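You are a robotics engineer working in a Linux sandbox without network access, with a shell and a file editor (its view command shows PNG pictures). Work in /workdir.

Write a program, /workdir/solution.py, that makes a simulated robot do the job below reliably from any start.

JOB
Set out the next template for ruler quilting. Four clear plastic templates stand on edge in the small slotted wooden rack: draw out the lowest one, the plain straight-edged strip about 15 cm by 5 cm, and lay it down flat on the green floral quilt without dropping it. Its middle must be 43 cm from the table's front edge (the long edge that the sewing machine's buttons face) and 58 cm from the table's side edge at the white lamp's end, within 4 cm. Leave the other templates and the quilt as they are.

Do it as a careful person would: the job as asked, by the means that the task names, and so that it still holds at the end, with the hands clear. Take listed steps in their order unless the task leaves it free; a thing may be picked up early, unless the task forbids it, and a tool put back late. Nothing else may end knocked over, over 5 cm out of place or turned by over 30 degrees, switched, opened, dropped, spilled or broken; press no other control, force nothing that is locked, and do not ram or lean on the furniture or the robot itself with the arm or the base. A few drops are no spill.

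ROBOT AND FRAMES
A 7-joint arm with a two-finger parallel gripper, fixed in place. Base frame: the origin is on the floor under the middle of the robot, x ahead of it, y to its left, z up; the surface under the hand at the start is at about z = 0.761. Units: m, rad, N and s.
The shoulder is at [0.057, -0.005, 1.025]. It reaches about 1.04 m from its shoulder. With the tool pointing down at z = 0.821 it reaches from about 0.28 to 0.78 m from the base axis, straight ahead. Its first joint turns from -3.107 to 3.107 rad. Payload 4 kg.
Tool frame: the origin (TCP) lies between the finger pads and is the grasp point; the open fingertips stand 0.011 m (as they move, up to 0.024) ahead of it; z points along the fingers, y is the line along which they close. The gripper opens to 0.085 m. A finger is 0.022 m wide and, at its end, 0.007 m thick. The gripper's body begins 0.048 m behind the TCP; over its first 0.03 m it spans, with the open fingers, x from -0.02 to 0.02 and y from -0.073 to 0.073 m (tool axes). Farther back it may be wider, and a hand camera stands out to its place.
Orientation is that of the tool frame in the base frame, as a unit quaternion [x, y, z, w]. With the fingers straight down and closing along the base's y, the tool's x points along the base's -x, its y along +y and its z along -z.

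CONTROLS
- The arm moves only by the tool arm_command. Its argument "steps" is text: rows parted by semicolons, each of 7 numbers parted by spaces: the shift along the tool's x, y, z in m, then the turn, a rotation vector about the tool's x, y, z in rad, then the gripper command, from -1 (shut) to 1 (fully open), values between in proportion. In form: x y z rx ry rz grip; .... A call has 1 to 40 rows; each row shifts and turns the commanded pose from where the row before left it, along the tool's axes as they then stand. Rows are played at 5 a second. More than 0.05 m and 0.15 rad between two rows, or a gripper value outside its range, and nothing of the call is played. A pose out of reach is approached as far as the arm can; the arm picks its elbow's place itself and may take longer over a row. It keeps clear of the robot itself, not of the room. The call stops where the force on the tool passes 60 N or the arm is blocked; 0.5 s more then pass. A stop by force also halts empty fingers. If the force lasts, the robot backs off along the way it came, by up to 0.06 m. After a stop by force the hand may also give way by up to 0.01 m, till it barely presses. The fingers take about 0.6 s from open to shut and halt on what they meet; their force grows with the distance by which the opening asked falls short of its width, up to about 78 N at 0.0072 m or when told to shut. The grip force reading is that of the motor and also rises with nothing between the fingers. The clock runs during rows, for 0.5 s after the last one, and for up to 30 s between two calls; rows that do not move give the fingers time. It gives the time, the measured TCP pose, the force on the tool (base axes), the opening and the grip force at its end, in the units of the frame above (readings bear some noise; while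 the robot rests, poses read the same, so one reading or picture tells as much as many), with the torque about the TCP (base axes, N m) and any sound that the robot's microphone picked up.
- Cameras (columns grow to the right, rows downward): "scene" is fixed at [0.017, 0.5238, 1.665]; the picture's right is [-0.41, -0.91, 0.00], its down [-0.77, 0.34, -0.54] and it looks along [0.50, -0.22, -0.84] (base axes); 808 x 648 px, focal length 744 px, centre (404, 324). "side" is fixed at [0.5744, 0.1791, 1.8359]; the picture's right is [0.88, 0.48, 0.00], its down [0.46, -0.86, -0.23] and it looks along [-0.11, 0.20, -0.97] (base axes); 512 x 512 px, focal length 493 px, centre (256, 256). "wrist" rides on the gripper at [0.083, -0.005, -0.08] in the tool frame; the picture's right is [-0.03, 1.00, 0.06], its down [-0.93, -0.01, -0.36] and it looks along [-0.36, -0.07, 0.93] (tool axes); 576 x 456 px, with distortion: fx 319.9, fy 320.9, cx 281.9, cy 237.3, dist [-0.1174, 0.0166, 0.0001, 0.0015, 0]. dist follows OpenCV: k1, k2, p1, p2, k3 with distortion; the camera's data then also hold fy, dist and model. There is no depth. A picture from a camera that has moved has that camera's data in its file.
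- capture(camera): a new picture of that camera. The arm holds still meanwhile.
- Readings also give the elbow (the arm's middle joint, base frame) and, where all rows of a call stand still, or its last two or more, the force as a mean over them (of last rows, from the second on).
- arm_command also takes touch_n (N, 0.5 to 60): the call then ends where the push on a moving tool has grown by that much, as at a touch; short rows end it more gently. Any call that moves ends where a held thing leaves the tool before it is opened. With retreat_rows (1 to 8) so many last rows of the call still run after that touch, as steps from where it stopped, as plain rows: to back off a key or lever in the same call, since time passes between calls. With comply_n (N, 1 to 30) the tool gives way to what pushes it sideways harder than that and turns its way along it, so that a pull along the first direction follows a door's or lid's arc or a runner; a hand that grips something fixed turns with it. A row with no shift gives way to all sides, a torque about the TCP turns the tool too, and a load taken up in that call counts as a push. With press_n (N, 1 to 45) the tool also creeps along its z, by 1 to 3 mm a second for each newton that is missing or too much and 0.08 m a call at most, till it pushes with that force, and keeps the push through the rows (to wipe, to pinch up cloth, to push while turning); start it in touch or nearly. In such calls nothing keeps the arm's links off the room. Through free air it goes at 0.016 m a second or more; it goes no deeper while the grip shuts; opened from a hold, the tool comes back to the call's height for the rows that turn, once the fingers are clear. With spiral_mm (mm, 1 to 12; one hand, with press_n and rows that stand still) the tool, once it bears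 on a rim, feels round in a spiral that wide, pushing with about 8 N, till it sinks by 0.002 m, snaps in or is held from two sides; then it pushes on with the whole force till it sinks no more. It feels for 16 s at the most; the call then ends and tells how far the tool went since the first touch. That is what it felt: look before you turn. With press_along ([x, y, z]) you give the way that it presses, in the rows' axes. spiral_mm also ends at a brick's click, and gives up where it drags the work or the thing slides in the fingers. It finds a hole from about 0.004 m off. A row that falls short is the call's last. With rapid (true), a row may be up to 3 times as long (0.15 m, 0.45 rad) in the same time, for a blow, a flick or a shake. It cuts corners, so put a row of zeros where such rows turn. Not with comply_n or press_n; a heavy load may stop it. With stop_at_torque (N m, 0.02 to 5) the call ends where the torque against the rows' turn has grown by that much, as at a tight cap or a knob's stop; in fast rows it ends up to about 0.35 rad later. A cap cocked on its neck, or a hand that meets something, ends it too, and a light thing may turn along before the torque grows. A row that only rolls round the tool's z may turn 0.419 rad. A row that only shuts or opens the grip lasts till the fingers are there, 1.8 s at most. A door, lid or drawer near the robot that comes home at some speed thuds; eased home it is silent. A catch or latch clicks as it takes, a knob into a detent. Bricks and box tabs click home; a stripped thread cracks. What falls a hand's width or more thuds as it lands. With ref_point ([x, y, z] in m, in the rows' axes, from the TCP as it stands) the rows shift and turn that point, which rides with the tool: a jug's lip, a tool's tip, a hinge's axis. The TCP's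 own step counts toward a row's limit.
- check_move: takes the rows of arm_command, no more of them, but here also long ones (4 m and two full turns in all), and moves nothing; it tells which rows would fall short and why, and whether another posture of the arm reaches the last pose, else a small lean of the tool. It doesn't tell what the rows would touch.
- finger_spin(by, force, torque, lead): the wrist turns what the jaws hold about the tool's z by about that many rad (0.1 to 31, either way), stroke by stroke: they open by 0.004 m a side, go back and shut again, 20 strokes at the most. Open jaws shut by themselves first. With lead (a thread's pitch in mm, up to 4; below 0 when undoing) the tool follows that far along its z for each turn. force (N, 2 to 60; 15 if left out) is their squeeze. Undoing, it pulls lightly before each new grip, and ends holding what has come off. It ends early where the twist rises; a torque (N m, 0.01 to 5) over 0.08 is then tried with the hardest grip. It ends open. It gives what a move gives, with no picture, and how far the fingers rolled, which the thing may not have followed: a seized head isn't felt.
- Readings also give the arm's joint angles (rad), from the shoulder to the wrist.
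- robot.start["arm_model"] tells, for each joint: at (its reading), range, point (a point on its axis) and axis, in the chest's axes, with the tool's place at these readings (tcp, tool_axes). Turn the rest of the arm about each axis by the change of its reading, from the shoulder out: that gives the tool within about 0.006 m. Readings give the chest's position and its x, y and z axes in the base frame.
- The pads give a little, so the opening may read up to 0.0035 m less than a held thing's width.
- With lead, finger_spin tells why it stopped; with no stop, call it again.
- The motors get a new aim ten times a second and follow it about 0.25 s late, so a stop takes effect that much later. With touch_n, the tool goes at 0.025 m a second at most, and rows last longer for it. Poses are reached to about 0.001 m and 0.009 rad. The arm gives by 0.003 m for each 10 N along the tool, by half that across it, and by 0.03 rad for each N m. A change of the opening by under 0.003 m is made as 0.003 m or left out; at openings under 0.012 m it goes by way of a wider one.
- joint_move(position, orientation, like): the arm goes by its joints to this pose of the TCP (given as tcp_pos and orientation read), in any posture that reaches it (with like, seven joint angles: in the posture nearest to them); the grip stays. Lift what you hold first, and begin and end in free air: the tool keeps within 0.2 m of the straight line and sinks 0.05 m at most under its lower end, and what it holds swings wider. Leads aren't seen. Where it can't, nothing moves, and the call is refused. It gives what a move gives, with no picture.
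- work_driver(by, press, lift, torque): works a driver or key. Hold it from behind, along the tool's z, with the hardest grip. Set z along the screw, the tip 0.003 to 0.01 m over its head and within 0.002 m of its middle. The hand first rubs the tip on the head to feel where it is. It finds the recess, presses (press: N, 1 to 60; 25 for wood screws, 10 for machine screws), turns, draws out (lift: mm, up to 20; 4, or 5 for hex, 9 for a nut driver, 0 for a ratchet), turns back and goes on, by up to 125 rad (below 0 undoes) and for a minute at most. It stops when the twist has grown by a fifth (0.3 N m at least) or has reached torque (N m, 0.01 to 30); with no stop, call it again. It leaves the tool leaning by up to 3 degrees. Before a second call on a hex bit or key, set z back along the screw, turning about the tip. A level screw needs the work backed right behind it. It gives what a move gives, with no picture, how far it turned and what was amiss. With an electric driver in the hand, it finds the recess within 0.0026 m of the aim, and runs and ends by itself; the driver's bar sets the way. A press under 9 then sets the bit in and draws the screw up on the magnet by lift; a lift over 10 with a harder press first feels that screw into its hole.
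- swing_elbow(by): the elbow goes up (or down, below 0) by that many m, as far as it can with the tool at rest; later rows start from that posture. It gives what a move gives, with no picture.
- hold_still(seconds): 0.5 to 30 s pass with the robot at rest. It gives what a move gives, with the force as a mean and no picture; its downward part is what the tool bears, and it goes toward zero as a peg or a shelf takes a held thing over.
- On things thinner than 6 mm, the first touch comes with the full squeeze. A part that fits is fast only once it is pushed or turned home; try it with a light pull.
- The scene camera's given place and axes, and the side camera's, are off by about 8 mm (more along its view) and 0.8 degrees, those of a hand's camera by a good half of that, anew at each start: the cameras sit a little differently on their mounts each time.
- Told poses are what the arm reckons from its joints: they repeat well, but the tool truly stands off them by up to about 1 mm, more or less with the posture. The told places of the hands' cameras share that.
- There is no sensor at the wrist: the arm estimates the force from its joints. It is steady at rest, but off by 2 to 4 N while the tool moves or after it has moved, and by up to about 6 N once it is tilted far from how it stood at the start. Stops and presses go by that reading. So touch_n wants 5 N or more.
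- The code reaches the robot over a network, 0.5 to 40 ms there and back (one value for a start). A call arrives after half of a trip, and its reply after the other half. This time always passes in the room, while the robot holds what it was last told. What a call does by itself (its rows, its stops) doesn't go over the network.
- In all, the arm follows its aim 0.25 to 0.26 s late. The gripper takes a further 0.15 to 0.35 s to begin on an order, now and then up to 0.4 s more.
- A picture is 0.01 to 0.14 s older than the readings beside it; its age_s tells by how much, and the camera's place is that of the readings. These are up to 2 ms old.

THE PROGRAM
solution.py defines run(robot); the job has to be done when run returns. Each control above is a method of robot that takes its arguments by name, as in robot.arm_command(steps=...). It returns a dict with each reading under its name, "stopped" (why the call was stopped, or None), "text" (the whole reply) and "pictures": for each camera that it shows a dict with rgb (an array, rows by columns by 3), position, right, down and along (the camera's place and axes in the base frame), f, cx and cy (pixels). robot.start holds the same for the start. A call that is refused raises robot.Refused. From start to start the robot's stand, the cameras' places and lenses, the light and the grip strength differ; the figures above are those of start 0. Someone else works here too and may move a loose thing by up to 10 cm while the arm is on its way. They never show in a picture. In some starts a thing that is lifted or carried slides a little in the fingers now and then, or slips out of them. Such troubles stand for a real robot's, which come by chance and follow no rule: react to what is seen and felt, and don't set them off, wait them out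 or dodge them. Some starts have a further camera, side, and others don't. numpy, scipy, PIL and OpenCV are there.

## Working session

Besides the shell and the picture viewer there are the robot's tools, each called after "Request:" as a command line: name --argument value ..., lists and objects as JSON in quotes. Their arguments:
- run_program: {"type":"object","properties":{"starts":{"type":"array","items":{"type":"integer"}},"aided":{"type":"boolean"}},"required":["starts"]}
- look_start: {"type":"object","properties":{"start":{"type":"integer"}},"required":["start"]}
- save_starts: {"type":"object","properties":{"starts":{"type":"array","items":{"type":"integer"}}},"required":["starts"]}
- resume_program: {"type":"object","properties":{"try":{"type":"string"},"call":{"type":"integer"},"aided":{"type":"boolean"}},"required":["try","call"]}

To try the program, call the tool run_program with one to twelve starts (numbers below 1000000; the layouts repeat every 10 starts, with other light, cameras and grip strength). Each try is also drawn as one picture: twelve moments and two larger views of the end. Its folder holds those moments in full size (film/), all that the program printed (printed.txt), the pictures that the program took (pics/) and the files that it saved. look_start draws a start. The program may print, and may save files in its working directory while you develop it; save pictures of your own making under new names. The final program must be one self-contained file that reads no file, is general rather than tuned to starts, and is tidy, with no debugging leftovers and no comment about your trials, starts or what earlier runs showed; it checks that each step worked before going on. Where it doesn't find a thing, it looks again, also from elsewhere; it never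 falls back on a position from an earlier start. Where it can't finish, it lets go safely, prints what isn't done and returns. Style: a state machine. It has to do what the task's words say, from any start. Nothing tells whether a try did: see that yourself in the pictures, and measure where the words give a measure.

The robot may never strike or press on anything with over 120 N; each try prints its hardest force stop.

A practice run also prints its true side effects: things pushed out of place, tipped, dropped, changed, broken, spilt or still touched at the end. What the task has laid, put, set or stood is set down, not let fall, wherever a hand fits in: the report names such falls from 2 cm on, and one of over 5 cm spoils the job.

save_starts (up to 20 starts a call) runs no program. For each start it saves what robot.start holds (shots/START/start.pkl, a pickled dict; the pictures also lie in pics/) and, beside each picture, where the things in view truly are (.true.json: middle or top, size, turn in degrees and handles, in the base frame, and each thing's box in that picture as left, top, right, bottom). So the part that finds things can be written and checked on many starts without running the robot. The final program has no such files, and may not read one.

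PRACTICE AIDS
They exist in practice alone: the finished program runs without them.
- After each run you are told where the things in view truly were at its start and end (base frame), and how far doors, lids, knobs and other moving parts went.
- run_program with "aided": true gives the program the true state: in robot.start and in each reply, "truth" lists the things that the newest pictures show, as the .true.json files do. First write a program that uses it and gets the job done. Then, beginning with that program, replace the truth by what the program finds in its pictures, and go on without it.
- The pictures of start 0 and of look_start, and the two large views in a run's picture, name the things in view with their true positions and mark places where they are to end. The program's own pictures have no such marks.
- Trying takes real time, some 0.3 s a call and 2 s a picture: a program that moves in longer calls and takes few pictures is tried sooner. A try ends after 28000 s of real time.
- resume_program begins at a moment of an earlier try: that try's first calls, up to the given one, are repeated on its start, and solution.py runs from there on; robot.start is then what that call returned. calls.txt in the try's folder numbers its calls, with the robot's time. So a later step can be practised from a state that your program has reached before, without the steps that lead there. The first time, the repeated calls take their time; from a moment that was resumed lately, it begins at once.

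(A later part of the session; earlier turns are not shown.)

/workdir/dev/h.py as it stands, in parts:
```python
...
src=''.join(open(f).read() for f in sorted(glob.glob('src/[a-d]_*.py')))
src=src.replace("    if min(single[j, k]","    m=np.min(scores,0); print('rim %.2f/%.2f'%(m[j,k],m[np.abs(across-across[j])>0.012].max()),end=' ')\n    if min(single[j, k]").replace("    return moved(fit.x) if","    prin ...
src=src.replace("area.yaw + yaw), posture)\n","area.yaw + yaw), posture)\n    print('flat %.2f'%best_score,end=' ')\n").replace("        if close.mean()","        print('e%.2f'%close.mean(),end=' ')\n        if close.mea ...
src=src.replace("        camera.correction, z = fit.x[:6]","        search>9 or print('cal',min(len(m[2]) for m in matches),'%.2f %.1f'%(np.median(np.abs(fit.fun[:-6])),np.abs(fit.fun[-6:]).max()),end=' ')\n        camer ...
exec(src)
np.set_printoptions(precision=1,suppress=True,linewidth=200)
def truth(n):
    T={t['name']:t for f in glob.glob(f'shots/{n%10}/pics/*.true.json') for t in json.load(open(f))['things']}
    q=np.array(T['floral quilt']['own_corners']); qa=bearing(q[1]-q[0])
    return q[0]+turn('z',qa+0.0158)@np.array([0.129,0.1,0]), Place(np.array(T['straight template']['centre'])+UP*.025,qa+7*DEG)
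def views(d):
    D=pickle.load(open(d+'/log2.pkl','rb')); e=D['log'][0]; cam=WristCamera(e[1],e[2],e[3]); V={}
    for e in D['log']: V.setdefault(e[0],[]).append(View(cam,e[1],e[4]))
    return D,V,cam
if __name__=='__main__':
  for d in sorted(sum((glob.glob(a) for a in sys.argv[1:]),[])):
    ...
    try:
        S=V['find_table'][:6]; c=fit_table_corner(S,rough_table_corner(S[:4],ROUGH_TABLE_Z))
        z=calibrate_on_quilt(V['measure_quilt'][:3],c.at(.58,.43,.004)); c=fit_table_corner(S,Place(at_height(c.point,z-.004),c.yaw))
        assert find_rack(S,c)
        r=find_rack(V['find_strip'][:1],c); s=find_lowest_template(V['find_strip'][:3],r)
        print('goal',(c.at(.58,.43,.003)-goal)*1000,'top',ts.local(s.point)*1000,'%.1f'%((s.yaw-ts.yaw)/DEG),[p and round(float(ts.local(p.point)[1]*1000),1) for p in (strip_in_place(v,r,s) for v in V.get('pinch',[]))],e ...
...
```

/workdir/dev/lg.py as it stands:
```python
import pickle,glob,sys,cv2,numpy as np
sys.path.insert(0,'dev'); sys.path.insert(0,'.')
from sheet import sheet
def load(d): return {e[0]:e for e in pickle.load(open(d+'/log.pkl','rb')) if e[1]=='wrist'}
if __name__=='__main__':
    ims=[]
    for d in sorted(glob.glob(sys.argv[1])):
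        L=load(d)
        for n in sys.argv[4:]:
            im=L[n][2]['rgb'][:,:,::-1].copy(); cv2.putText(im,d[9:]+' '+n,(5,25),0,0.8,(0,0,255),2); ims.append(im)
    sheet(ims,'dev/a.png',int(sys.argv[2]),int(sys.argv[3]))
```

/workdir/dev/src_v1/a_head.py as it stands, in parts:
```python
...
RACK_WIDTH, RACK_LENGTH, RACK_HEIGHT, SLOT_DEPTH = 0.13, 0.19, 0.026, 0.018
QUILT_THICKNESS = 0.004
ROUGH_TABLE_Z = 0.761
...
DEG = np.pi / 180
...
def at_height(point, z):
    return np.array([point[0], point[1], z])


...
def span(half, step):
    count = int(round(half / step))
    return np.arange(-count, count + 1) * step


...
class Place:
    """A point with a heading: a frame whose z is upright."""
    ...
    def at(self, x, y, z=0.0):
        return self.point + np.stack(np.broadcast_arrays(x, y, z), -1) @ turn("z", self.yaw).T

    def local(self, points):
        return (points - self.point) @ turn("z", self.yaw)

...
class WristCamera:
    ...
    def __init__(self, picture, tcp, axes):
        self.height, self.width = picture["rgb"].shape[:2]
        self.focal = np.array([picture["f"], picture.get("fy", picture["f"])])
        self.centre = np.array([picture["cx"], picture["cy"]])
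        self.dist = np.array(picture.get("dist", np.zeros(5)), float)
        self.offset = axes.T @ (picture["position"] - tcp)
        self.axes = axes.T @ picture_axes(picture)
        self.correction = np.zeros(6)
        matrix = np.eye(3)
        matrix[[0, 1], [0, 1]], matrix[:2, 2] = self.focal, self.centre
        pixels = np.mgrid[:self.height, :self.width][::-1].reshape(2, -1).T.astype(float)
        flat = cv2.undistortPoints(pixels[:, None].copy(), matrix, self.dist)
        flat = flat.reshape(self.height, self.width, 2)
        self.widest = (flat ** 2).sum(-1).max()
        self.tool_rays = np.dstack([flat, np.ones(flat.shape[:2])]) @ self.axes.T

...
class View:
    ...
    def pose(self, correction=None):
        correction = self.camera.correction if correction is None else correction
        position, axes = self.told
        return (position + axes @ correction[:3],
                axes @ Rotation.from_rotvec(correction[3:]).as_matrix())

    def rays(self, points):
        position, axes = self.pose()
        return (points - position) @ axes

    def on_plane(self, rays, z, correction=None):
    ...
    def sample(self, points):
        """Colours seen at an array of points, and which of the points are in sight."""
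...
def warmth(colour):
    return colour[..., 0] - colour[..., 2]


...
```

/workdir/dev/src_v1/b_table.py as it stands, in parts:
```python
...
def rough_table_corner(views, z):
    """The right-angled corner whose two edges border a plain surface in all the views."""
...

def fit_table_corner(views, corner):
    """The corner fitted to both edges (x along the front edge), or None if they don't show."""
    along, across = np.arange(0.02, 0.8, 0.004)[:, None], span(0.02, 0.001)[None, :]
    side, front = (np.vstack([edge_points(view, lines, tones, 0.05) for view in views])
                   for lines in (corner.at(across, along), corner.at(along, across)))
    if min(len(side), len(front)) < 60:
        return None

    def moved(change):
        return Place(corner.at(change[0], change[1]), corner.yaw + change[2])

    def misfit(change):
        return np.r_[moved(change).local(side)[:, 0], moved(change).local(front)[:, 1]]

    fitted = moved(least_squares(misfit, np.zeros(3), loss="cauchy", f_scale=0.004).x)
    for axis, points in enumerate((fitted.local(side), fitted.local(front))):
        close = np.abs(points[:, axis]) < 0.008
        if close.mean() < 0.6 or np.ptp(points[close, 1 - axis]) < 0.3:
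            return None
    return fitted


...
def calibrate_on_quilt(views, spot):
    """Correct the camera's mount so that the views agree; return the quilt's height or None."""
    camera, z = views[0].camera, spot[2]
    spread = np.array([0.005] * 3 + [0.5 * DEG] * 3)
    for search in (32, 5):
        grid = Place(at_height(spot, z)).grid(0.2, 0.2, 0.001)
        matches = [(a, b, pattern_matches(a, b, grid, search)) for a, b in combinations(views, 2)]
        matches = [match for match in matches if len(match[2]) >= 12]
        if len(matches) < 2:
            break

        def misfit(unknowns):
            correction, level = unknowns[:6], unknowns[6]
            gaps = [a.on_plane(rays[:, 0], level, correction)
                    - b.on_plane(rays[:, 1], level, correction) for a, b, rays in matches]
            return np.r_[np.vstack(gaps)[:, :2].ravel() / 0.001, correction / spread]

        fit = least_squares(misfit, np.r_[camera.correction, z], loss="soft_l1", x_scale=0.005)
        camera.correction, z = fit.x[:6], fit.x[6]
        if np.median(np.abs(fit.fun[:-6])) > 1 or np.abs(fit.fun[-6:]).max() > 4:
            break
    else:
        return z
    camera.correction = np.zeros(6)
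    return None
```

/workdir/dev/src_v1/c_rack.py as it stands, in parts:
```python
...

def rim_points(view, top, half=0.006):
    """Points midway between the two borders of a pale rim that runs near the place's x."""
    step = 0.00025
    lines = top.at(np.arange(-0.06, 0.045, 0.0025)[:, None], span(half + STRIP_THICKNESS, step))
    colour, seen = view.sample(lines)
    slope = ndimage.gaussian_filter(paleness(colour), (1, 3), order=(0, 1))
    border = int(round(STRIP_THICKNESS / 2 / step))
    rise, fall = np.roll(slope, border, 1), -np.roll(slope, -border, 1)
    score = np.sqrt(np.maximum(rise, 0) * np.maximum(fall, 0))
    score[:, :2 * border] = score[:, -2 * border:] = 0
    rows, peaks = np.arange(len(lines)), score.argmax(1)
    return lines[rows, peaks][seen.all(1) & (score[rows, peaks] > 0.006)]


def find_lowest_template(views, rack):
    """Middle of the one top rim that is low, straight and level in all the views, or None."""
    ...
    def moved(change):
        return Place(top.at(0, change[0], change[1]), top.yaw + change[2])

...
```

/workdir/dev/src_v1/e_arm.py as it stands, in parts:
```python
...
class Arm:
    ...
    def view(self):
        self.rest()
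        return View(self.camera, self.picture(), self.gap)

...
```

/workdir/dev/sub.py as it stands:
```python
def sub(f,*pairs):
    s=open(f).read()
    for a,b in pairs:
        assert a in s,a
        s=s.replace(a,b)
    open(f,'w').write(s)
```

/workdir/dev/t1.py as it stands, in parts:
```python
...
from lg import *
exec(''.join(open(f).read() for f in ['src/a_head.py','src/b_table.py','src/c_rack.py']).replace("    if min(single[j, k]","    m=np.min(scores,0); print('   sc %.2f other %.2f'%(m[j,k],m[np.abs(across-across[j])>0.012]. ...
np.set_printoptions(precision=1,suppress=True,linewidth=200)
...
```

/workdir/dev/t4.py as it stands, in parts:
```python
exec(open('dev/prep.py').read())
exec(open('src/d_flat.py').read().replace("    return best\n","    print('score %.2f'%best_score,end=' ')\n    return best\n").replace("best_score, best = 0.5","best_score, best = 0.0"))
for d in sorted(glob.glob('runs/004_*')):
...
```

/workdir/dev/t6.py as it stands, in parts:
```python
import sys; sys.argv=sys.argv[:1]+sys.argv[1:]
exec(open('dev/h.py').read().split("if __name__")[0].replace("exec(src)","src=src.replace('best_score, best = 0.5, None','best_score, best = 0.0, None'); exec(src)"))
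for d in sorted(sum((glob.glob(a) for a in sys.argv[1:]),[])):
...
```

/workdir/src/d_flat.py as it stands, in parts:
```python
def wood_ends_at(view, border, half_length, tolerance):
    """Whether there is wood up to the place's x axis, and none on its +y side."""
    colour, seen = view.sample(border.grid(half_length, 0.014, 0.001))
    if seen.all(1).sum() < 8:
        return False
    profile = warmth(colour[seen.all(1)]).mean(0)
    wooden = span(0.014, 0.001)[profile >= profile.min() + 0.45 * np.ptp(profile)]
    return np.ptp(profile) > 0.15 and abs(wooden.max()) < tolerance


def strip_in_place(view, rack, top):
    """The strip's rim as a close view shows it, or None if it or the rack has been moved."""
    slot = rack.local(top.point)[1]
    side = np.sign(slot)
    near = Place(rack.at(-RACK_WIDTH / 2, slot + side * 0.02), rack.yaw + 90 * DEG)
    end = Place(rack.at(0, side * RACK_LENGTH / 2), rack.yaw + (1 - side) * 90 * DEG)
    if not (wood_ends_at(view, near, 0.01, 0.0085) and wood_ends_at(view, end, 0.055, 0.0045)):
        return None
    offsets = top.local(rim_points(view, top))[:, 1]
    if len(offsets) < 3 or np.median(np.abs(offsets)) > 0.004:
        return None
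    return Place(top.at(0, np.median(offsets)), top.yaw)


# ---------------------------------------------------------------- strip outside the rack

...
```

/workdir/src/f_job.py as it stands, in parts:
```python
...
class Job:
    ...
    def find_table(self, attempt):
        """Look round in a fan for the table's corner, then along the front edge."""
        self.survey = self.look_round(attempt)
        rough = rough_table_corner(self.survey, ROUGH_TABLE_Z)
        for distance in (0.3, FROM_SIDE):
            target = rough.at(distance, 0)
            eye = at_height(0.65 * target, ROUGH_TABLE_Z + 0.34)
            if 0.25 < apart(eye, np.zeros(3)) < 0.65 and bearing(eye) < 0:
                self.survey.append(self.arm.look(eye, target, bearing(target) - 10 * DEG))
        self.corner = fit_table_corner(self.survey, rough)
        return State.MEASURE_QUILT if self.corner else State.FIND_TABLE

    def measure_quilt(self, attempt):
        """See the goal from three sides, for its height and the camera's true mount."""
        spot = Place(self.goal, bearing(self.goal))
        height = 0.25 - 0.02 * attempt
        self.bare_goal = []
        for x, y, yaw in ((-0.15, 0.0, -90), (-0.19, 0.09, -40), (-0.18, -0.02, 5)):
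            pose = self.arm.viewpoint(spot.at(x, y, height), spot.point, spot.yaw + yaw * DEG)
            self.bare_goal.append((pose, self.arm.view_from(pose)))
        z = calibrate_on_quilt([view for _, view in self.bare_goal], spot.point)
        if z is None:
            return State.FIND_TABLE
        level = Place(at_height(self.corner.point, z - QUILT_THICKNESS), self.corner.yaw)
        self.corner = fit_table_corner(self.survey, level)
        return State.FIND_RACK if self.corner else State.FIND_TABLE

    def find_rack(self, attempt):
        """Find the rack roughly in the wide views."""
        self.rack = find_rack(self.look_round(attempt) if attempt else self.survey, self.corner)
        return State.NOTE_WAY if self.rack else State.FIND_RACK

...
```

```bash
cd /workdir && cat > /tmp/d.py <<'EOF'
import pickle,glob,numpy as np
np.set_printoptions(precision=2,suppress=True,linewidth=200)
for f in sorted(glob.glob('shots/*/start.pkl'),key=lambda f:int(f.split('/')[1]))[:30]:
    s=pickle.load(open(f,'rb')); print(f.split('/')[1],np.array(s['tcp_pos']),np.array(s['joint angles']),np.array(s['elbow']))
EOF
python /tmp/d.py; for d in runs/00[589]_*; do head -1 $d/calls.txt | tr '\n' ';'; done
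```

```text
0 [0.45 0.1  1.05] [-0.51  0.43 -1.13  1.56  0.39  1.4   2.5 ] [ 0.2  -0.09  1.41]
1 [0.29 0.36 1.08] [ 0.97  0.27 -0.05  1.44  0.01  1.43  2.13] [0.13 0.09 1.43]
2 [0.34 0.29 1.04] [ 0.76  0.25 -0.04  1.6   0.01  1.3   2.34] [0.14 0.07 1.43]
3 [0.36 0.27 1.06] [ 0.63  0.24 -0.14  1.52  0.04  1.38  2.37] [0.14 0.06 1.43]
4 [0.35 0.3  1.08] [ 0.77  0.25 -0.05  1.44  0.01  1.45  2.32] [0.14 0.07 1.43]
5 [0.5  0.05 1.  ] [-0.46  0.51 -0.91  1.52  0.41  1.31  2.65] [ 0.24 -0.1   1.39]
6 [0.47 0.27 1.03] [ 0.4   0.47 -0.29  1.31  0.13  1.38  2.46] [0.24 0.07 1.4 ]
7 [0.22 0.4  1.06] [ 1.2   0.3   0.01  1.45 -0.    1.38  1.95] [0.11 0.12 1.43]
8 [0.53 0.07 1.03] [-0.48  0.66 -1.16  1.37  0.6   1.49  2.5 ] [ 0.28 -0.13  1.36]
9 [0.3  0.41 1.  ] [ 1.05  0.43 -0.    1.45  0.    1.26  2.09] [0.15 0.15 1.41]
10 [0.23 0.4  1.05] [ 1.15  0.3  -0.04  1.48  0.01  1.36  1.96] [0.12 0.11 1.43]
11 [0.46 0.03 1.08] [-0.78  0.67 -1.6   1.47  0.68  1.67  2.39] [ 0.24 -0.19  1.36]
12 [0.45 0.3  1.03] [ 0.59  0.46 -0.1   1.3   0.05  1.38  2.45] [0.22 0.1  1.4 ]
13 [0.25 0.39 1.08] [ 1.09  0.29 -0.04  1.4   0.01  1.46  2.01] [0.12 0.1  1.43]
14 [0.45 0.08 1.08] [-0.58  0.41 -1.14  1.47  0.37  1.5   2.58] [ 0.19 -0.1   1.41]
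15 [0.54 0.01 1.  ] [-0.5   0.62 -0.91  1.41  0.49  1.35  2.72] [ 0.26 -0.12  1.37]
16 [0.42 0.19 1.07] [ 0.04  0.29 -0.6   1.51  0.16  1.39  2.49] [ 0.18 -0.    1.43]
17 [0.31 0.34 1.09] [ 0.88  0.26 -0.05  1.42  0.01  1.46  2.21] [0.13 0.08 1.43]
18 [ 0.44 -0.12  1.09] [-0.04  0.22  0.34  1.49 -0.07  1.44 -2.76] [ 0.15 -0.01  1.44]
19 [0.4  0.23 1.1 ] [ 0.26  0.26 -0.46  1.42  0.12  1.48  2.43] [0.16 0.02 1.43]
100 [0.23 0.4  1.08] [ 1.13  0.29 -0.04  1.4   0.01  1.45  1.96] [0.12 0.11 1.43]
101 [0.43 0.25 1.09] [ 0.41  0.33 -0.28  1.34  0.09  1.49  2.47] [0.19 0.05 1.42]
102 [0.39 0.32 1.02] [ 0.72  0.38 -0.09  1.47  0.03  1.29  2.33] [0.18 0.1  1.42]
103 [0.1  0.36 1.08] [ 1.43  0.13 -0.01  1.6   0.    1.42  1.69] [0.07 0.05 1.44]
104 [ 0.52 -0.03  1.01] [-0.7   0.63 -1.11  1.44  0.56  1.42  2.72] [ 0.24 -0.16  1.37]
105 [0.36 0.29 0.99] [ 0.64  0.33 -0.16  1.65  0.06  1.16  2.33] [0.17 0.08 1.42]
106 [ 0.45 -0.11  1.09] [-0.04  0.21  0.31  1.49 -0.07  1.45 -2.79] [ 0.15 -0.01  1.44]
107 [ 0.46 -0.22  1.06] [-0.03  0.39  0.74  1.4  -0.26  1.45 -2.38] [ 0.22 -0.01  1.41]
108 [0.46 0.   1.09] [-0.84  0.64 -1.57  1.45  0.65  1.67  2.48] [ 0.22 -0.19  1.37]
109 [0.3  0.35 1.07] [ 0.94  0.27 -0.03  1.47  0.01  1.4   2.18] [0.13 0.09 1.43]
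1 3.6 s joint_move;1 16.1 s joint_move;1 16.3 s joint_move;1 3.6 s joint_move;1 16.4 s joint_move;1 2.7 s joint_move;1 16.4 s joint_move;1 3.6 s joint_move;1 16.5 s joint_move;1 2.4 s joint_move;1 16.3 s joint_move;1 15.1 s joint_move;1 3.7 s joint_move;1 3.1 s joint_move;1 2.2 s joint_move;1 3.6 s joint_move;1 3.4 s joint_move;1 15.9 s joint_move;1 3.6 s joint_move;1 2.8 s joint_move;1 6.9 s joint_move;1 2.9 s joint_move;1 3.6 s joint_move;1 2.5 s joint_move;
```

Request:
save_starts --starts '[52006,73118]'

```text
shots/52006: start.pkl, pics/000_scene.true.json, pics/000_wrist.true.json, pics/000_side.true.json
shots/73118: start.pkl, pics/000_scene.true.json, pics/000_wrist.true.json, pics/000_side.true.json
```

View /workdir/runs/009_start52006/film.png

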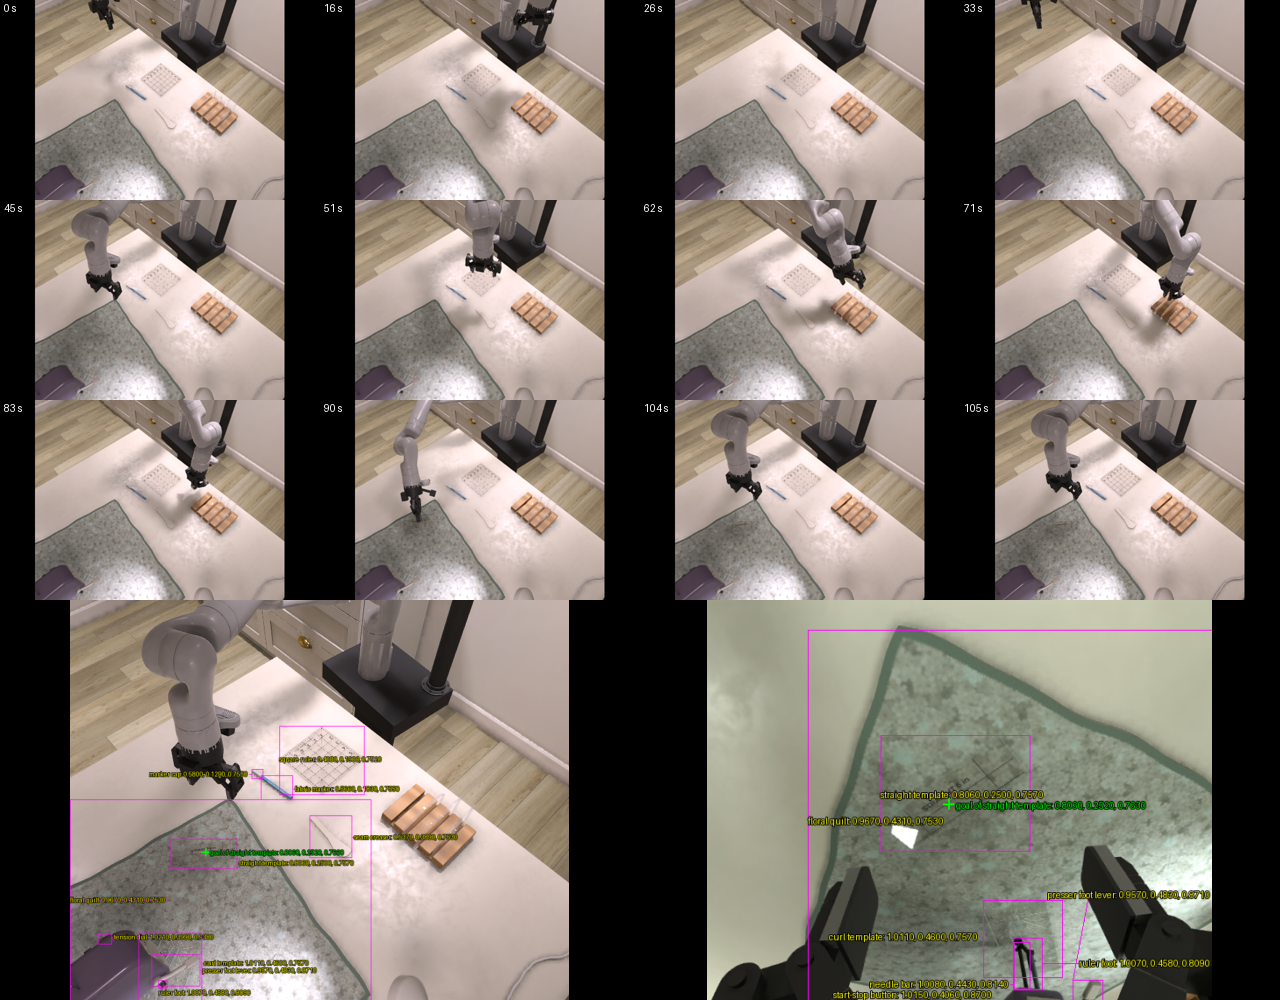

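```bash
cd /workdir && cat > dev/t7.py <<'EOF'
# stress: replace the true mount error by a large random one, and the table height
exec(open('dev/h.py').read().split("src=src.replace")[0]); exec(src)
exec("def truth"+open('dev/h.py').read().split("def truth")[1].split("if __name__")[0])
np.set_printoptions(precision=1,suppress=True,linewidth=200)
rng=np.random.default_rng(int(sys.argv[1])); K=float(sys.argv[2]); bad=0;N=0
for d in sorted(sum((glob.glob(a) for a in sys.argv[3:]),[])):
    n=int(d.split('start')[1]); goal,ts=truth(n); D,V,cam=views(d)
    err=rng.normal(size=6)*K*np.array([.003,.003,.008,.3*DEG,.3*DEG,.3*DEG])
    for vs in V.values():
        for v in vs:
            v.told=v.pose(D['corr']); v.told=v.pose(err)
    st='corner';N+=1
    try:
        S=V['find_table'][:6]; c=fit_table_corner(S,rough_table_corner(S[:4],ROUGH_TABLE_Z),*([0.02] if 'slack' in src.split('def fit_table_corner')[1][:40] else [])); assert c; st='cal'
        z=calibrate_on_quilt(V['measure_quilt'][:3],c.at(.58,.43,.004)); assert z; st='corner2'
        c=fit_table_corner(S,Place(at_height(c.point,z-.004),c.yaw),*([0.008] if 'slack' in src.split('def fit_table_corner')[1][:40] else [])); assert c; st='rack'
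        assert find_rack(S,c); st='rack2'
        r=find_rack(V['find_strip'][:1],c); assert r; st='strip'; s=find_lowest_template(V['find_strip'][:3],r); assert s; st='place'
        assert all(strip_in_place(v,r,s) for v in V.get('pinch',[])[-3:])
        g,t=(c.at(.58,.43,.003)-goal)*1000,ts.local(s.point)*1000
        if np.abs(g).max()>4 or np.abs(t).max()>2: print(n,'goal',g,'top',t)
    except Exception as e: bad+=1; print(n,'FAIL',st,repr(e),err[:3]*1000,err[3:]/DEG)
print('bad',bad,'of',N)
EOF
(time python dev/t7.py 1 2.0 'runs/00[589]_*') 2>&1 | tail -30
```

```text
20 goal [ 0.5 -0.7 -0.2] top [-2.6 -0.4 -0.5]
25 FAIL corner2 AssertionError() [12.7 -6.7 -6. ] [1.2 0.4 0.4]
32 goal [-2.4 -2.4 -0.2] top [ 0.4 -2.1  0.9]
39 FAIL cal AssertionError() [  1.4   4.6 -26.4] [ 0.2  0.7 -0.2]
2141 goal [ 4.2  2.  -0.5] top [-0.9  3.  -1. ]
4343 FAIL cal AssertionError() [ -0.8   0.2 -22.8] [ 0.2 -0.4  0.5]
73118 FAIL cal AssertionError() [  9.1  -9.1 -39.5] [ 0.4  1.5 -0.6]
8747 goal [-2.8 -2.3 -0. ] top [ 0.4 -2.1  0.8]
bad 4 of 24

real	0m30.178s
user	0m33.071s
sys	0m1.385s
```

```bash
cd /workdir && cat > /tmp/e3.py <<'EOF'
exec(open('dev/sub.py').read())
sub('src/b_table.py',
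('def fit_table_corner(views, corner):','def fit_table_corner(views, corner, slack):'),
('span(0.02, 0.001)[None, :]','span(slack + 0.012, 0.001)[None, :]'),
('np.abs(points[:, axis]) < 0.008','np.abs(points[:, axis]) < slack'),
('loss="cauchy", f_scale=0.004)','loss="cauchy", f_scale=slack / 2)'),
('np.array([0.005] * 3 + [0.5 * DEG] * 3)','np.array([0.005, 0.005, 0.012] + [0.5 * DEG] * 3)'),
('for search in (32, 5):','for search in (45, 5):'),
('np.abs(fit.fun[-6:]).max() > 4','np.abs(fit.fun[-6:]).max() > 5'))
sub('src/f_job.py',
('fit_table_corner(self.survey, rough)','fit_table_corner(self.survey, rough, slack=0.02)'),
('''        level = Place(at_height(self.corner.point, z - QUILT_THICKNESS), self.corner.yaw)
        self.corner = fit_table_corner(self.survey, level)''','''        rough = rough_table_corner(self.survey, z - QUILT_THICKNESS)
        self.corner = fit_table_corner(self.survey, rough, slack=0.008)'''))
sub('dev/t7.py',("Place(at_height(c.point,z-.004),c.yaw)","rough_table_corner(S,z-.004)"))
sub('dev/h.py',("Place(at_height(c.point,z-.004),c.yaw))","rough_table_corner(S,z-.004),0.008)"),("ROUGH_TABLE_Z))","ROUGH_TABLE_Z),0.02)"))
EOF
python /tmp/e3.py; (python dev/t7.py 1 2.0 'runs/00[589]_*' > /tmp/a.txt &  python dev/t7.py 2 2.5 'runs/00[589]_*' > /tmp/b.txt; wait; python dev/t7.py 3 2.0 'runs/00[589]_*' > /tmp/c.txt &  python dev/t7.py 4 1.5 'runs/00[589]_*' > /tmp/d.txt; wait); tail -n 20 /tmp/[abcd].txt
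```

```text
==> /tmp/a.txt <==
20 goal [ 0.3 -0.8 -0.2] top [-2.8 -0.4 -0.5]
32 goal [-2.5 -2.5 -0.2] top [ 0.4 -2.2  0.9]
2141 goal [ 4.3  1.9 -0.5] top [-0.8  3.1 -1. ]
8747 goal [-2.7 -2.1 -0. ] top [ 0.4 -2.1  0.7]
bad 0 of 24

==> /tmp/b.txt <==
32 goal [-2.5 -2.8 -0.2] top [-0.4 -2.2  0.9]
2141 goal [ 4.3  2.  -0.5] top [-1.  3. -1.]
8747 goal [-3.  -2.1  0. ] top [ 0.1 -2.3  0.9]
bad 0 of 24

==> /tmp/c.txt <==
32 goal [-2.5 -2.8 -0.1] top [-0.4 -2.2  1. ]
2141 goal [ 4.2  2.  -0.5] top [-1.   3.  -1.1]
bad 0 of 24

==> /tmp/d.txt <==
20 goal [ 0.6 -0.5 -0.3] top [-2.5 -0.2 -0.6]
32 goal [-2.3 -2.6 -0.1] top [-0.4 -2.1  0.9]
2141 goal [ 4.2  2.  -0.5] top [-1.   3.  -1.1]
8747 goal [-2.6 -2.  -0. ] top [ 0.4 -2.1  0.7]
bad 0 of 24
```

```bash
cd /workdir && cat > dev/t8.py <<'EOF'
exec(open('dev/h.py').read().split("src=src.replace")[0])
if sys.argv[1]=='f':
    src=src.replace("axes @ Rotation.from_rotvec(correction[3:]).as_matrix())","axes @ Rotation.from_rotvec(correction[3:6]).as_matrix() * [1,1,1+correction[6]])").replace("return (points - position) @ axes\n","return (points - position) @ np.linalg.inv(axes).T\n").replace("np.zeros(6)","np.zeros(7)").replace("[0.5 * DEG] * 3)","[0.5 * DEG] * 3+[0.02])").replace("unknowns[:6], unknowns[6]","unknowns[:7], unknowns[7]").replace("fit.x[:6], fit.x[6]","fit.x[:7], fit.x[7]")
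src=src.replace("        camera.correction, z = fit.x","        search>9 or print('cal %.3f'%(np.median(np.abs(fit.fun[:-7]))),end=' ')\n        camera.correction, z = fit.x")
exec(src)
exec("def truth"+open('dev/h.py').read().split("def truth")[1].split("if __name__")[0])
np.set_printoptions(precision=1,suppress=True,linewidth=200)
for d in sys.argv[2:]:
    n=int(d.split('start')[1]); goal,ts=truth(n); D,V,cam=views(d)
    S=V['find_table'][:6]; c=fit_table_corner(S,rough_table_corner(S[:4],ROUGH_TABLE_Z),.02)
    z=calibrate_on_quilt(V['measure_quilt'][:3],c.at(.58,.43,.004))
    c=fit_table_corner(S,rough_table_corner(S,z-.004),.008)
    r=find_rack(V['find_strip'][:1],c); s=find_lowest_template(V['find_strip'][:3],r)
    print(n,cam.correction*1000,'goal',(c.at(.58,.43,.003)-goal)*1000,'top',ts.local(s.point)*1000,cam.focal,cam.dist*100)
EOF
R="runs/009_start2141 runs/009_start8747 runs/008_start32 runs/009_start1040 runs/009_start3242 runs/009_start4343"; python dev/t8.py n $R; python dev/t8.py f $R
```

```text
cal 0.145 2141 [  3.4   0.8  18.  -15.5   8.3   3.3] goal [ 4.2  2.  -0.5] top [-0.9  3.  -1.1] [298.3 297.7] [-8.2  2.6 -0.   0.   0. ]
cal 0.163 8747 [ 1.9  0.2  5.4  2.2 -3.5 -0.9] goal [-2.5 -2.1 -0. ] top [-0.4 -2.   0.7] [334.6 335.5] [-11.8   4.4  -0.   -0.1   0. ]
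cal 0.155 32 [  1.9  -7.8 -14.4  -6.3  -8.7   6. ] goal [-2.4 -2.5 -0.2] top [ 0.4 -2.2  0.9] [331.3 330.8] [-11.9   2.2   0.    0.    0. ]
cal 0.180 1040 [ -1.4  -3.  -12.7   4.6   1.9   5.6] goal [-1.1 -1.7 -0.6] top [ 1.  -1.2  0.3] [311.2 311.2] [-11.    1.7   0.    0.1   0. ]
cal 0.073 3242 [ -4.2  -1.1 -17.4   3.6  -1.4   6.4] goal [-0.9 -0.4  0.1] top [ 0.  -0.9  0. ] [301.4 301. ] [-11.3   4.2   0.1   0.1   0. ]
cal 0.062 4343 [ 1.2  2.9 -1.4  2.4  0.1  3.7] goal [-0.4 -1.  -0.1] top [ 0.  -0.5  0.2] [326.9 326.3] [-12.    4.1   0.2   0.    0. ]
cal 0.129 2141 [  3.5   0.5  12.8 -16.2   7.7   4.2  24. ] goal [ 6.   1.5 -0.6] top [-0.9  3.  -1.2] [298.3 297.7] [-8.2  2.6 -0.   0.   0. ]
cal 0.160 8747 [ 1.9  0.3  6.3  2.4 -3.5 -1.2 -4. ] goal [-2.8 -2.1 -0. ] top [ 0.2 -2.   0.8] [334.6 335.5] [-11.8   4.4  -0.   -0.1   0. ]
cal 0.159 32 [  1.8  -7.7 -12.7  -5.9  -8.6   5.8  -7.6] goal [-3.  -2.5 -0.1] top [-0.3 -2.2  1. ] [331.3 330.8] [-11.9   2.2   0.    0.    0. ]
cal 0.180 1040 [ -1.4  -3.1 -13.1   4.5   1.8   5.8   2.2] goal [-0.9 -1.7 -0.6] top [ 0.3 -1.2  0.3] [311.2 311.2] [-11.    1.7   0.    0.1   0. ]
cal 0.073 3242 [ -4.2  -1.1 -17.7   3.5  -1.4   6.5   1.7] goal [-0.7 -0.4  0.1] top [ 0.2 -0.9  0. ] [301.4 301. ] [-11.3   4.2   0.1   0.1   0. ]
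cal 0.061 4343 [ 1.3  2.9 -3.   2.1 -0.1  4.2  8.9] goal [ 0.4 -1.  -0.2] top [-1.1 -0.3  0.1] [326.9 326.3] [-12.    4.1   0.2   0.    0. ]
```

```bash
cd /workdir && cat > /tmp/e4.py <<'EOF'
s=open('src/c_rack.py').read()
i=s.index('def strip_in_place')
s=s[:i]+'''def strip_in_place(view, rack, top):
    """The strip's rim as a close view shows it, or None if it or the rack has been moved."""
    offsets = top.local(rim_points(view, top, 0.01))[:, 1]
    if len(offsets) < 3 or np.median(np.abs(offsets)) > 0.008:
        return None
    offset, slot = np.median(offsets), rack.local(top.point)[1]
    side = np.sign(slot)
    near = Place(rack.at(-RACK_WIDTH / 2, offset + slot + side * 0.02), rack.yaw + 90 * DEG)
    end = Place(rack.at(0, offset + side * RACK_LENGTH / 2), rack.yaw + (1 - side) * 90 * DEG)
    if wood_ends_at(view, near, 0.01, 0.0105) and wood_ends_at(view, end, 0.055, 0.0065):
        return Place(top.at(0, offset), top.yaw)
    return None


'''
s=s.replace('def rim_points(view, top, half=0.006)','def rim_points(view, top, half)')
open('src/c_rack.py','w').write(s)
EOF
python /tmp/e4.py; cat > dev/t9.py <<'EOF'
exec(open('dev/h.py').read().split("src=src.replace")[0])
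LOG=[]
src=src.replace("    return np.ptp(profile) > 0.15","    LOG.append((round(float(np.ptp(profile)),2),round(float(wooden.max())*1000),int(seen.all(1).sum())))\n    return np.ptp(profile) > 0.15").replace("    if len(offsets) < 3","    LOG.append(len(offsets))\n    if len(offsets) < 3")
exec(src)
exec("def truth"+open('dev/h.py').read().split("def truth")[1].split("if __name__")[0])
for d in sorted(glob.glob('runs/00[589]_*')+glob.glob('runs/01*')):
    if not glob.glob(d+'/log2.pkl'): continue
    n=int(d.split('start')[1]); goal,ts=truth(n); D,V,cam=views(d); cam.correction=D['corr']
    if 'pinch' not in V: continue
    r,s=Place(*D['rack']),Place(*D['top']); P=V['pinch'][-3:]
    LOG.clear(); [strip_in_place(v,r,s) for v in P]; print(n,LOG,end=' ')
    for dy in (-.005,.005):
        o=[strip_in_place(v,Place(r.at(0,dy),r.yaw),Place(s.at(0,dy),s.yaw)) for v in P]
        print('ok' if all(p and abs(ts.local(p.point)[1])<.0015 for p in o) else [p and round(ts.local(p.point)[1]*1000,1) for p in o],end=' ')
    fp=[(round(dx,3),round(dy,3)) for dx in span(.1,.02) for dy in span(.1,.005) if (abs(dx)>.015 or abs(dy)>.012) and any(strip_in_place(v,Place(r.at(dx,dy),r.yaw),Place(s.at(dx,dy),s.yaw)) for v in P)]
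    print('fp',fp)
EOF
python dev/t9.py
```

```text
20 [(0.43, -2, 21), (0.44, -1, 101), 35, (0.46, -1, 21), (0.48, -1, 63), 20, (0.48, 0, 21), (0.49, -1, 42), 11] [None, None, None] [None, None, None] fp [(np.float64(0.0), np.float64(0.07))]
21 [(0.42, 0, 21), (0.41, -1, 93), 33, (0.43, 1, 21), (0.44, -1, 58), 18, (0.46, 1, 21), (0.45, -1, 39), 11] [None, None, None] [None, None, None] fp []
23 [(0.4, -1, 21), (0.41, -1, 86), 30, (0.43, -1, 21), (0.45, -1, 53), 17, (0.46, 0, 21), (0.46, -1, 37), 11] [None, None, None] [None, None, None] fp []
24 [(0.61, 1, 21), (0.61, 0, 92), 33, (0.67, 1, 21), (0.67, 0, 58), 19, (0.69, 2, 21), (0.69, 0, 39), 11] [None, None, None] [None, None, None] fp [(np.float64(0.0), np.float64(0.07)), (np.float64(0.04), np.float64(0.0))]
25 [(0.5, 2, 21), (0.5, -1, 88), 31, (0.52, 2, 21), (0.55, 0, 54), 17, (0.57, 2, 21), (0.57, 0, 37), 11] [None, None, None] [None, None, None] fp []
30 [(0.55, 0, 21), (0.52, -1, 88), 31, (0.57, 0, 21), (0.57, -1, 54), 18, (0.6, 0, 21), (0.58, -1, 36), 10] [None, None, None] [None, None, None] fp [(np.float64(0.0), np.float64(0.1))]
31 [(0.38, 2, 21), (0.38, 1, 91), 31, (0.41, 3, 21), (0.41, 1, 55), 17, (0.43, 3, 21), (0.42, 0, 35), 9] [None, None, None] [None, None, None] fp [(np.float64(0.0), np.float64(0.07)), (np.float64(0.0), np.float64(0.1))]
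32 [(0.46, 4, 21), (0.45, -1, 92), 32, (0.49, 5, 21), (0.49, -1, 53), 16, (0.51, 6, 21), (0.49, 0, 34), 8] [None, None, None] [np.float64(0.6), np.float64(0.9), None] fp [(np.float64(0.0), np.float64(0.075))]
34 [(0.47, 1, 21), (0.48, -1, 105), 37, (0.49, 1, 21), (0.5, -1, 67), 22, (0.52, 2, 21), (0.54, -1, 46), 13] [None, None, None] [None, None, None] fp [(np.float64(0.0), np.float64(0.07)), (np.float64(0.0), np.float64(0.075))]
35 [(0.46, 1, 21), (0.44, -1, 85), 30, (0.47, 1, 21), (0.48, -1, 53), 17, (0.49, 2, 21), (0.49, -1, 35), 10] [None, None, None] [None, None, None] fp [(np.float64(0.0), np.float64(0.07))]
39 [(0.39, 2, 21), (0.4, 0, 89), 31, (0.42, 2, 21), (0.43, 0, 54), 17, (0.44, 3, 21), (0.43, 0, 34), 9] [None, None, None] [None, None, None] fp [(np.float64(0.0), np.float64(0.07))]
1040 [(0.6, 2, 21), (0.62, 1, 87), 31, (0.64, 2, 21), (0.68, 1, 54), 17, (0.67, 3, 21), (0.69, 1, 36), 10] [None, None, None] [None, None, None] fp [(np.float64(0.04), np.float64(0.0))]
10949 [(0.54, 2, 21), (0.56, 0, 89), 31, (0.58, 3, 21), (0.59, 0, 54), 17, (0.6, 3, 21), (0.61, 0, 37), 10] [None, None, None] [None, None, None] fp []
2141 [(0.38, -3, 21), (0.39, -2, 97), 34, (0.41, -3, 21), (0.41, -3, 60), 19, (0.44, -2, 21), (0.43, -4, 40), 11] [None, None, None] [None, None, None] fp []
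3242 [(0.53, 2, 21), (0.53, -1, 94), 33, (0.56, 3, 21), (0.57, -1, 59), 19, (0.59, 4, 21), (0.59, -1, 39), 11] [None, None, None] [None, None, np.float64(0.1)] fp [(np.float64(0.0), np.float64(0.07)), (np.float64(0.0), np.float64(0.075))]
4343 [(0.4, 2, 21), (0.42, 0, 101), 35, (0.43, 2, 21), (0.45, 0, 62), 20, (0.44, 3, 21), (0.46, -1, 42), 12] [None, None, None] [None, None, None] fp [(np.float64(0.0), np.float64(0.07)), (np.float64(0.0), np.float64(0.1))]
52006 [(0.49, 1, 21), (0.51, -1, 100), 34, (0.53, 2, 21), (0.55, 0, 62), 19, (0.56, 3, 21), (0.56, -1, 41), 11] [None, None, None] [None, None, None] fp [(np.float64(0.0), np.float64(0.07))]
5444 [(0.44, 2, 21), (0.44, 0, 94), 32, (0.47, 3, 21), (0.48, 0, 56), 17, (0.49, 4, 21), (0.49, 0, 36), 9] [None, None, None] [None, None, None] fp []
6545 [(0.56, 0, 21), (0.57, -1, 97), 34, (0.59, 1, 21), (0.6, -1, 63), 20, (0.61, 1, 21), (0.63, -1, 44), 13] [None, None, None] [None, None, None] fp [(np.float64(0.0), np.float64(0.07)), (np.float64(0.04), np.float64(0.0))]
73118 [(0.35, 1, 21), (0.35, -1, 89), 31, (0.38, 2, 21), (0.39, -1, 55), 18, (0.39, 2, 21), (0.4, -1, 36), 10] [None, None, None] [None, None, None] fp []
7646 [(0.47, 0, 21), (0.48, -1, 96), 33, (0.5, 1, 21), (0.51, -1, 58), 18, (0.52, 2, 21), (0.53, -1, 39), 10] [None, None, None] [None, None, None] fp [(np.float64(0.0), np.float64(0.1))]
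8747 [(0.61, 2, 21), (0.58, 0, 94), 33, (0.67, 2, 21), (0.64, 0, 57), 18, (0.63, 2, 21), (0.65, 1, 39), 11] [None, None, None] [None, None, None] fp [(np.float64(-0.02), np.float64(0.0)), (np.float64(0.04), np.float64(0.0))]
9848 [(0.55, 1, 21), (0.57, -1, 91), 32, (0.6, 1, 21), (0.62, -1, 57), 18, (0.62, 2, 21), (0.64, -1, 38), 11] [None, None, None] [None, None, None] fp []Traceback (most recent call last):
  File "/tmp/e4.py", line 2, in <module>
    i=s.index('def strip_in_place')
ValueError: substring not found
```

```bash
cd /workdir && cat > /tmp/e4.py <<'EOF'
d=open('src/d_flat.py').read()
k=d.index('# ---------------------------------------------------------------- strip outside')
s=open('src/c_rack.py').read()+d[:k]
open('src/d_flat.py','w').write(d[k:])
i=s.index('def strip_in_place')
s=s[:i]+'''def strip_in_place(view, rack, top):
    """The strip's rim as a close view shows it, or None if it or the rack has been moved."""
    offsets = top.local(rim_points(view, top, 0.01))[:, 1]
    if len(offsets) < 3 or np.median(np.abs(offsets)) > 0.008:
        return None
    offset, slot = np.median(offsets), rack.local(top.point)[1]
    side = np.sign(slot)
    near = Place(rack.at(-RACK_WIDTH / 2, offset + slot + side * 0.02), rack.yaw + 90 * DEG)
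    end = Place(rack.at(0, offset + side * RACK_LENGTH / 2), rack.yaw + (1 - side) * 90 * DEG)
    if wood_ends_at(view, near, 0.01, 0.0105) and wood_ends_at(view, end, 0.055, 0.0065):
        return Place(top.at(0, offset), top.yaw)
    return None


'''
s=s.replace('def rim_points(view, top, half=0.006)','def rim_points(view, top, half)')
open('src/c_rack.py','w').write(s)
EOF
python /tmp/e4.py && sed -i 's/fp=\[(round(dx,3),round(dy,3))/fp=[(round(dx*1000),round(dy*1000),[int(bool(strip_in_place(v,Place(r.at(dx,dy),r.yaw),Place(s.at(dx,dy),s.yaw)))) for v in P])/; s/print(n,LOG,end/print(n,[l if isinstance(l,int) else l[1] for l in LOG],end/' dev/t9.py && python dev/t9.py
```

```text
20 [35, -2, 0, 20, -1, -1, 11, 0, -1] ok ok fp [(0, 40, [1, 1, 1]), (0, 45, [1, 1, 0]), (0, 50, [1, 0, 0]), (0, 65, [1, 1, 0]), (0, 70, [1, 1, 0]), (0, 75, [1, 0, 0])]
21 [33, 0, -1, 18, 1, -1, 11, 1, -1] ok ok fp [(0, 40, [0, 0, 1]), (0, 65, [0, 1, 0]), (0, 70, [0, 1, 0]), (0, 100, [1, 0, 0]), (20, 95, [1, 0, 0])]
23 [30, -1, -1, 17, -1, -1, 11, 0, -1] ok ok fp [(0, 40, [0, 0, 1]), (0, 45, [0, 0, 1]), (0, 50, [0, 1, 1]), (0, 95, [1, 0, 0]), (0, 100, [1, 0, 0])]
24 [33, 1, 1, 19, 1, 2, 11, 2, 2] ok ok fp [(0, 40, [0, 0, 1]), (0, 65, [1, 0, 0]), (0, 70, [1, 1, 0]), (0, 75, [1, 0, 0]), (0, 80, [1, 1, 0]), (0, 95, [1, 0, 0]), (0, 100, [1, 0, 0]), (40, -5, [0, 1, 0]), (40, 0, [0, 1, 0]), (40, 5, [0, 1, 0])]
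25 [31, 2, 0, 17, 2, 1, 11, 2, 1] ok ok fp [(0, 40, [0, 0, 1]), (0, 65, [1, 1, 0]), (0, 70, [1, 1, 0]), (0, 75, [1, 1, 0]), (0, 80, [1, 0, 0]), (0, 100, [1, 0, 0])]
30 [31, 0, -1, 18, 0, -2, 10, 0, -2] ok ok fp [(0, 95, [0, 1, 0]), (0, 100, [0, 1, 0])]
31 [31, 2, 1, 17, 3, 1, 9, 4, 1] ok ok fp [(0, 65, [0, 1, 0]), (0, 70, [0, 1, 0]), (0, 75, [0, 1, 0])]
32 [32, 4, 2, 16, 5, 2, 8, 6, 3] ok ok fp [(0, 70, [0, 1, 1]), (0, 75, [0, 1, 1]), (0, 80, [0, 1, 0]), (0, 100, [1, 1, 0])]
34 [37, 1, 0, 22, 1, 0, 13, 2, 0] ok ok fp [(0, 60, [1, 0, 0]), (0, 95, [0, 1, 0]), (0, 100, [0, 1, 0]), (20, 65, [0, 0, 1]), (20, 70, [0, 0, 1])]
35 [30, 1, -1, 17, 1, -2, 10, 2, -2] ok ok fp [(0, 45, [0, 0, 1]), (0, 50, [0, 0, 1]), (0, 60, [0, 1, 0]), (0, 65, [1, 1, 0]), (0, 70, [1, 1, 0]), (0, 75, [1, 0, 0]), (0, 95, [1, 0, 0])]
39 [31, 2, 1, 17, 2, 1, 9, 3, 1] ok ok fp [(0, 65, [0, 1, 0]), (0, 70, [0, 1, 0]), (0, 75, [0, 1, 0])]
1040 [31, 2, 2, 17, 2, 2, 10, 3, 3] ok ok fp [(0, 95, [1, 0, 0]), (0, 100, [0, 1, 0]), (40, -5, [1, 0, 0]), (40, 0, [1, 0, 0]), (40, 5, [1, 0, 0])]
10949 [31, 2, 1, 17, 3, 1, 10, 3, 2] ok ok fp []
2141 [34, -3, -5, 19, -3, -6, 11, -2, -7] [np.float64(0.3), np.float64(0.3), None] [np.float64(0.3), np.float64(0.3), None] fp [(0, 100, [0, 1, 0])]
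3242 [33, 2, -1, 19, 3, 0, 11, 4, 0] ok ok fp [(0, 40, [1, 0, 0]), (0, 45, [1, 1, 1]), (0, 50, [1, 0, 1]), (0, 55, [1, 0, 0]), (0, 65, [0, 1, 0]), (0, 70, [0, 1, 0]), (0, 75, [0, 1, 0]), (0, 100, [1, 0, 0])]
4343 [35, 2, 1, 20, 2, 0, 12, 3, 0] ok ok fp [(0, 65, [0, 1, 1]), (0, 70, [0, 1, 0]), (0, 75, [0, 1, 0]), (0, 95, [0, 1, 0]), (0, 100, [0, 1, 0])]
52006 [34, 1, 0, 19, 2, 0, 11, 3, -1] ok ok fp [(0, 40, [0, 0, 1]), (0, 95, [0, 1, 0]), (20, 65, [0, 1, 1]), (20, 70, [0, 1, 0])]
5444 [32, 2, 1, 17, 3, 0, 9, 4, 0] ok ok fp [(0, 40, [0, 0, 1]), (0, 95, [1, 0, 0])]
6545 [34, 0, -1, 20, 1, -1, 13, 1, -2] ok ok fp [(0, 45, [0, 0, 1]), (0, 50, [0, 0, 1]), (0, 65, [0, 1, 0]), (0, 70, [0, 1, 0]), (0, 75, [0, 1, 0]), (0, 100, [1, 0, 0]), (20, 95, [1, 0, 0]), (20, 100, [1, 0, 0]), (40, -5, [0, 1, 0]), (40, 0, [0, 1, 0]), (40, 5, [0, 1, 0])]
73118 [31, 1, -1, 18, 2, -2, 10, 2, -2] ok ok fp [(0, 45, [0, 0, 1]), (0, 50, [0, 0, 1]), (0, 100, [1, 0, 0])]
7646 [33, 0, -1, 18, 1, -1, 10, 2, -1] ok ok fp [(0, 40, [1, 1, 1]), (0, 45, [1, 1, 1]), (0, 50, [1, 1, 0]), (0, 100, [0, 1, 0])]
8747 [33, 2, 2, 18, 2, 2, 11, 2, 3] ok ok fp [(-20, -5, [1, 1, 0]), (-20, 0, [1, 1, 0]), (-20, 5, [1, 1, 0]), (-20, 10, [0, 1, 0]), (0, 100, [0, 1, 0]), (40, -5, [1, 0, 0]), (40, 0, [1, 0, 0]), (40, 5, [1, 0, 0])]
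9848 [32, 1, 0, 18, 1, -1, 11, 2, -1] ok ok fp [(0, 40, [0, 0, 1]), (0, 95, [1, 0, 0])]
```

```bash
cd /workdir && cat > /tmp/e5.py <<'EOF'
s=open('src/c_rack.py').read()
i=s.index('def wood_ends_at')
s=s[:i]+'''def wood_ends_at(view, border, half_length, beyond, tolerance):
    """Whether there is wood up to the place's x axis, and none for some way on its +y side."""
    across = np.arange(-0.016, beyond, 0.001)
    colour, seen = view.sample(border.at(span(half_length, 0.001)[:, None], across))
    if seen.all(1).sum() < 8:
        return False
    profile = warmth(colour[seen.all(1)]).mean(0)
    wooden = across[profile >= profile.min() + 0.45 * np.ptp(profile)]
    return np.ptp(profile) > 0.15 and abs(wooden.max()) < tolerance


def strip_in_place(view, rack, top):
    """The strip's rim as a close view shows it, or None if it or the rack has been moved."""
    slot = rack.local(top.point)[1]
    side = np.sign(slot)
    near = Place(rack.at(-RACK_WIDTH / 2, slot + side * 0.02), rack.yaw + 90 * DEG)
    end = Place(rack.at(0, side * RACK_LENGTH / 2), rack.yaw + (1 - side) * 90 * DEG)
    if not (wood_ends_at(view, near, 0.01, beyond=0.015, tolerance=0.0105)
            and wood_ends_at(view, end, 0.055, beyond=0.032, tolerance=0.0075)):
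        return None
    offsets = top.local(rim_points(view, top, 0.01))[:, 1]
    if len(offsets) < 3 or np.median(np.abs(offsets)) > 0.008:
        return None
    return Place(top.at(0, np.median(offsets)), top.yaw)


'''
open('src/c_rack.py','w').write(s)
EOF
python /tmp/e5.py && sed -i 's/else l\[1\] for/else l[1:] for/' dev/t9.py && python dev/t9.py | tr -d ' '
```

```text
20[(-2,21),(-1,101),35,(-1,21),(-1,63),20,(0,21),(-1,42),11]okokfp[]
21[(0,21),(-1,93),33,(1,21),(-1,58),18,(1,21),(-1,39),11]okokfp[]
23[(-1,21),(-1,86),30,(-1,21),(-1,53),17,(0,21),(-1,37),11]okokfp[]
24[(1,21),(0,92),33,(1,21),(0,58),19,(2,21),(0,39),11]okokfp[(40,-5,[0,1,0]),(40,0,[0,1,0]),(40,5,[0,1,0]),(40,75,[0,1,0])]
25[(2,21),(-1,88),31,(2,21),(0,54),17,(2,21),(0,37),11]okokfp[(0,75,[0,1,0])]
30[(0,21),(-1,87),31,(0,21),(-1,54),18,(0,21),(-1,36),10]okokfp[]
31[(2,21),(1,91),31,(3,21),(1,55),17,(3,21),(0,35),9]okokfp[(0,75,[0,1,0])]
32[(4,21),(-1,92),32,(5,21),(-1,53),16,(6,21),(0,34),8]okokfp[(0,75,[0,1,1])]
34[(1,21),(-1,105),37,(1,21),(-1,67),22,(2,21),(-1,46),13]okokfp[]
35[(1,21),(-1,85),30,(1,21),(-1,53),17,(2,21),(-1,35),10]okokfp[(0,70,[0,1,0]),(0,75,[1,0,0]),(40,70,[0,1,0])]
39[(2,21),(0,89),31,(2,21),(0,54),17,(3,21),(0,34),9]okokfp[(0,75,[0,1,0])]
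1040[(2,21),(1,87),31,(2,21),(1,54),17,(3,21),(1,36),10]okokfp[(40,-5,[1,0,0]),(40,0,[1,0,0]),(40,5,[1,0,0])]
10949[(2,21),(0,89),31,(3,21),(0,54),17,(3,21),(0,37),10]okokfp[]
2141[(-3,21),(-2,97),34,(-3,21),(-3,60),19,(-2,21),(-4,40),11][np.float64(0.3),None,None]okfp[]
3242[(2,21),(-1,94),33,(3,21),(-1,59),19,(4,21),(-1,39),11]okokfp[(0,75,[0,1,0]),(40,5,[0,1,0])]
4343[(2,21),(0,101),35,(2,21),(0,62),20,(3,21),(-1,42),12]okokfp[(0,70,[0,0,1])]
52006[(1,21),(-1,100),34,(2,21),(0,62),19,(3,21),(-1,41),11]okokfp[]
5444[(2,21),(0,94),32,(3,21),(0,56),17,(4,21),(0,36),9]okokfp[]
6545[(0,21),(-1,96),34,(1,21),(-1,63),20,(1,21),(-1,44),13]okokfp[(40,-5,[0,1,0]),(40,0,[0,1,0]),(40,5,[0,1,0])]
73118[(1,21),(-1,89),31,(2,21),(-1,55),18,(2,21),(-1,36),10]okokfp[]
7646[(0,21),(-1,96),33,(1,21),(-1,58),18,(2,21),(-1,39),10]okokfp[]
8747[(2,21),(0,94),33,(2,21),(0,57),18,(2,21),(1,39),11]okokfp[(-20,-5,[1,1,0]),(-20,0,[1,1,0]),(-20,5,[1,1,1]),(40,0,[1,0,0]),(40,5,[1,0,0])]
9848[(1,21),(-1,91),32,(1,21),(-1,57),18,(2,21),(-1,38),11]okokfp[]
```

```bash
cd /workdir && (cat src/*.py dev/trace.py dev/inject.py; echo "PLAN={1:('drop',0.1),6:('drop',0.0),3:('slid',(0.008,10)),7:('fail',0.8),8:('early',(0,0.016)),5:('drop',0.6)}") > solution.py && python -c "import solution"
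```

```text
(no output)
```

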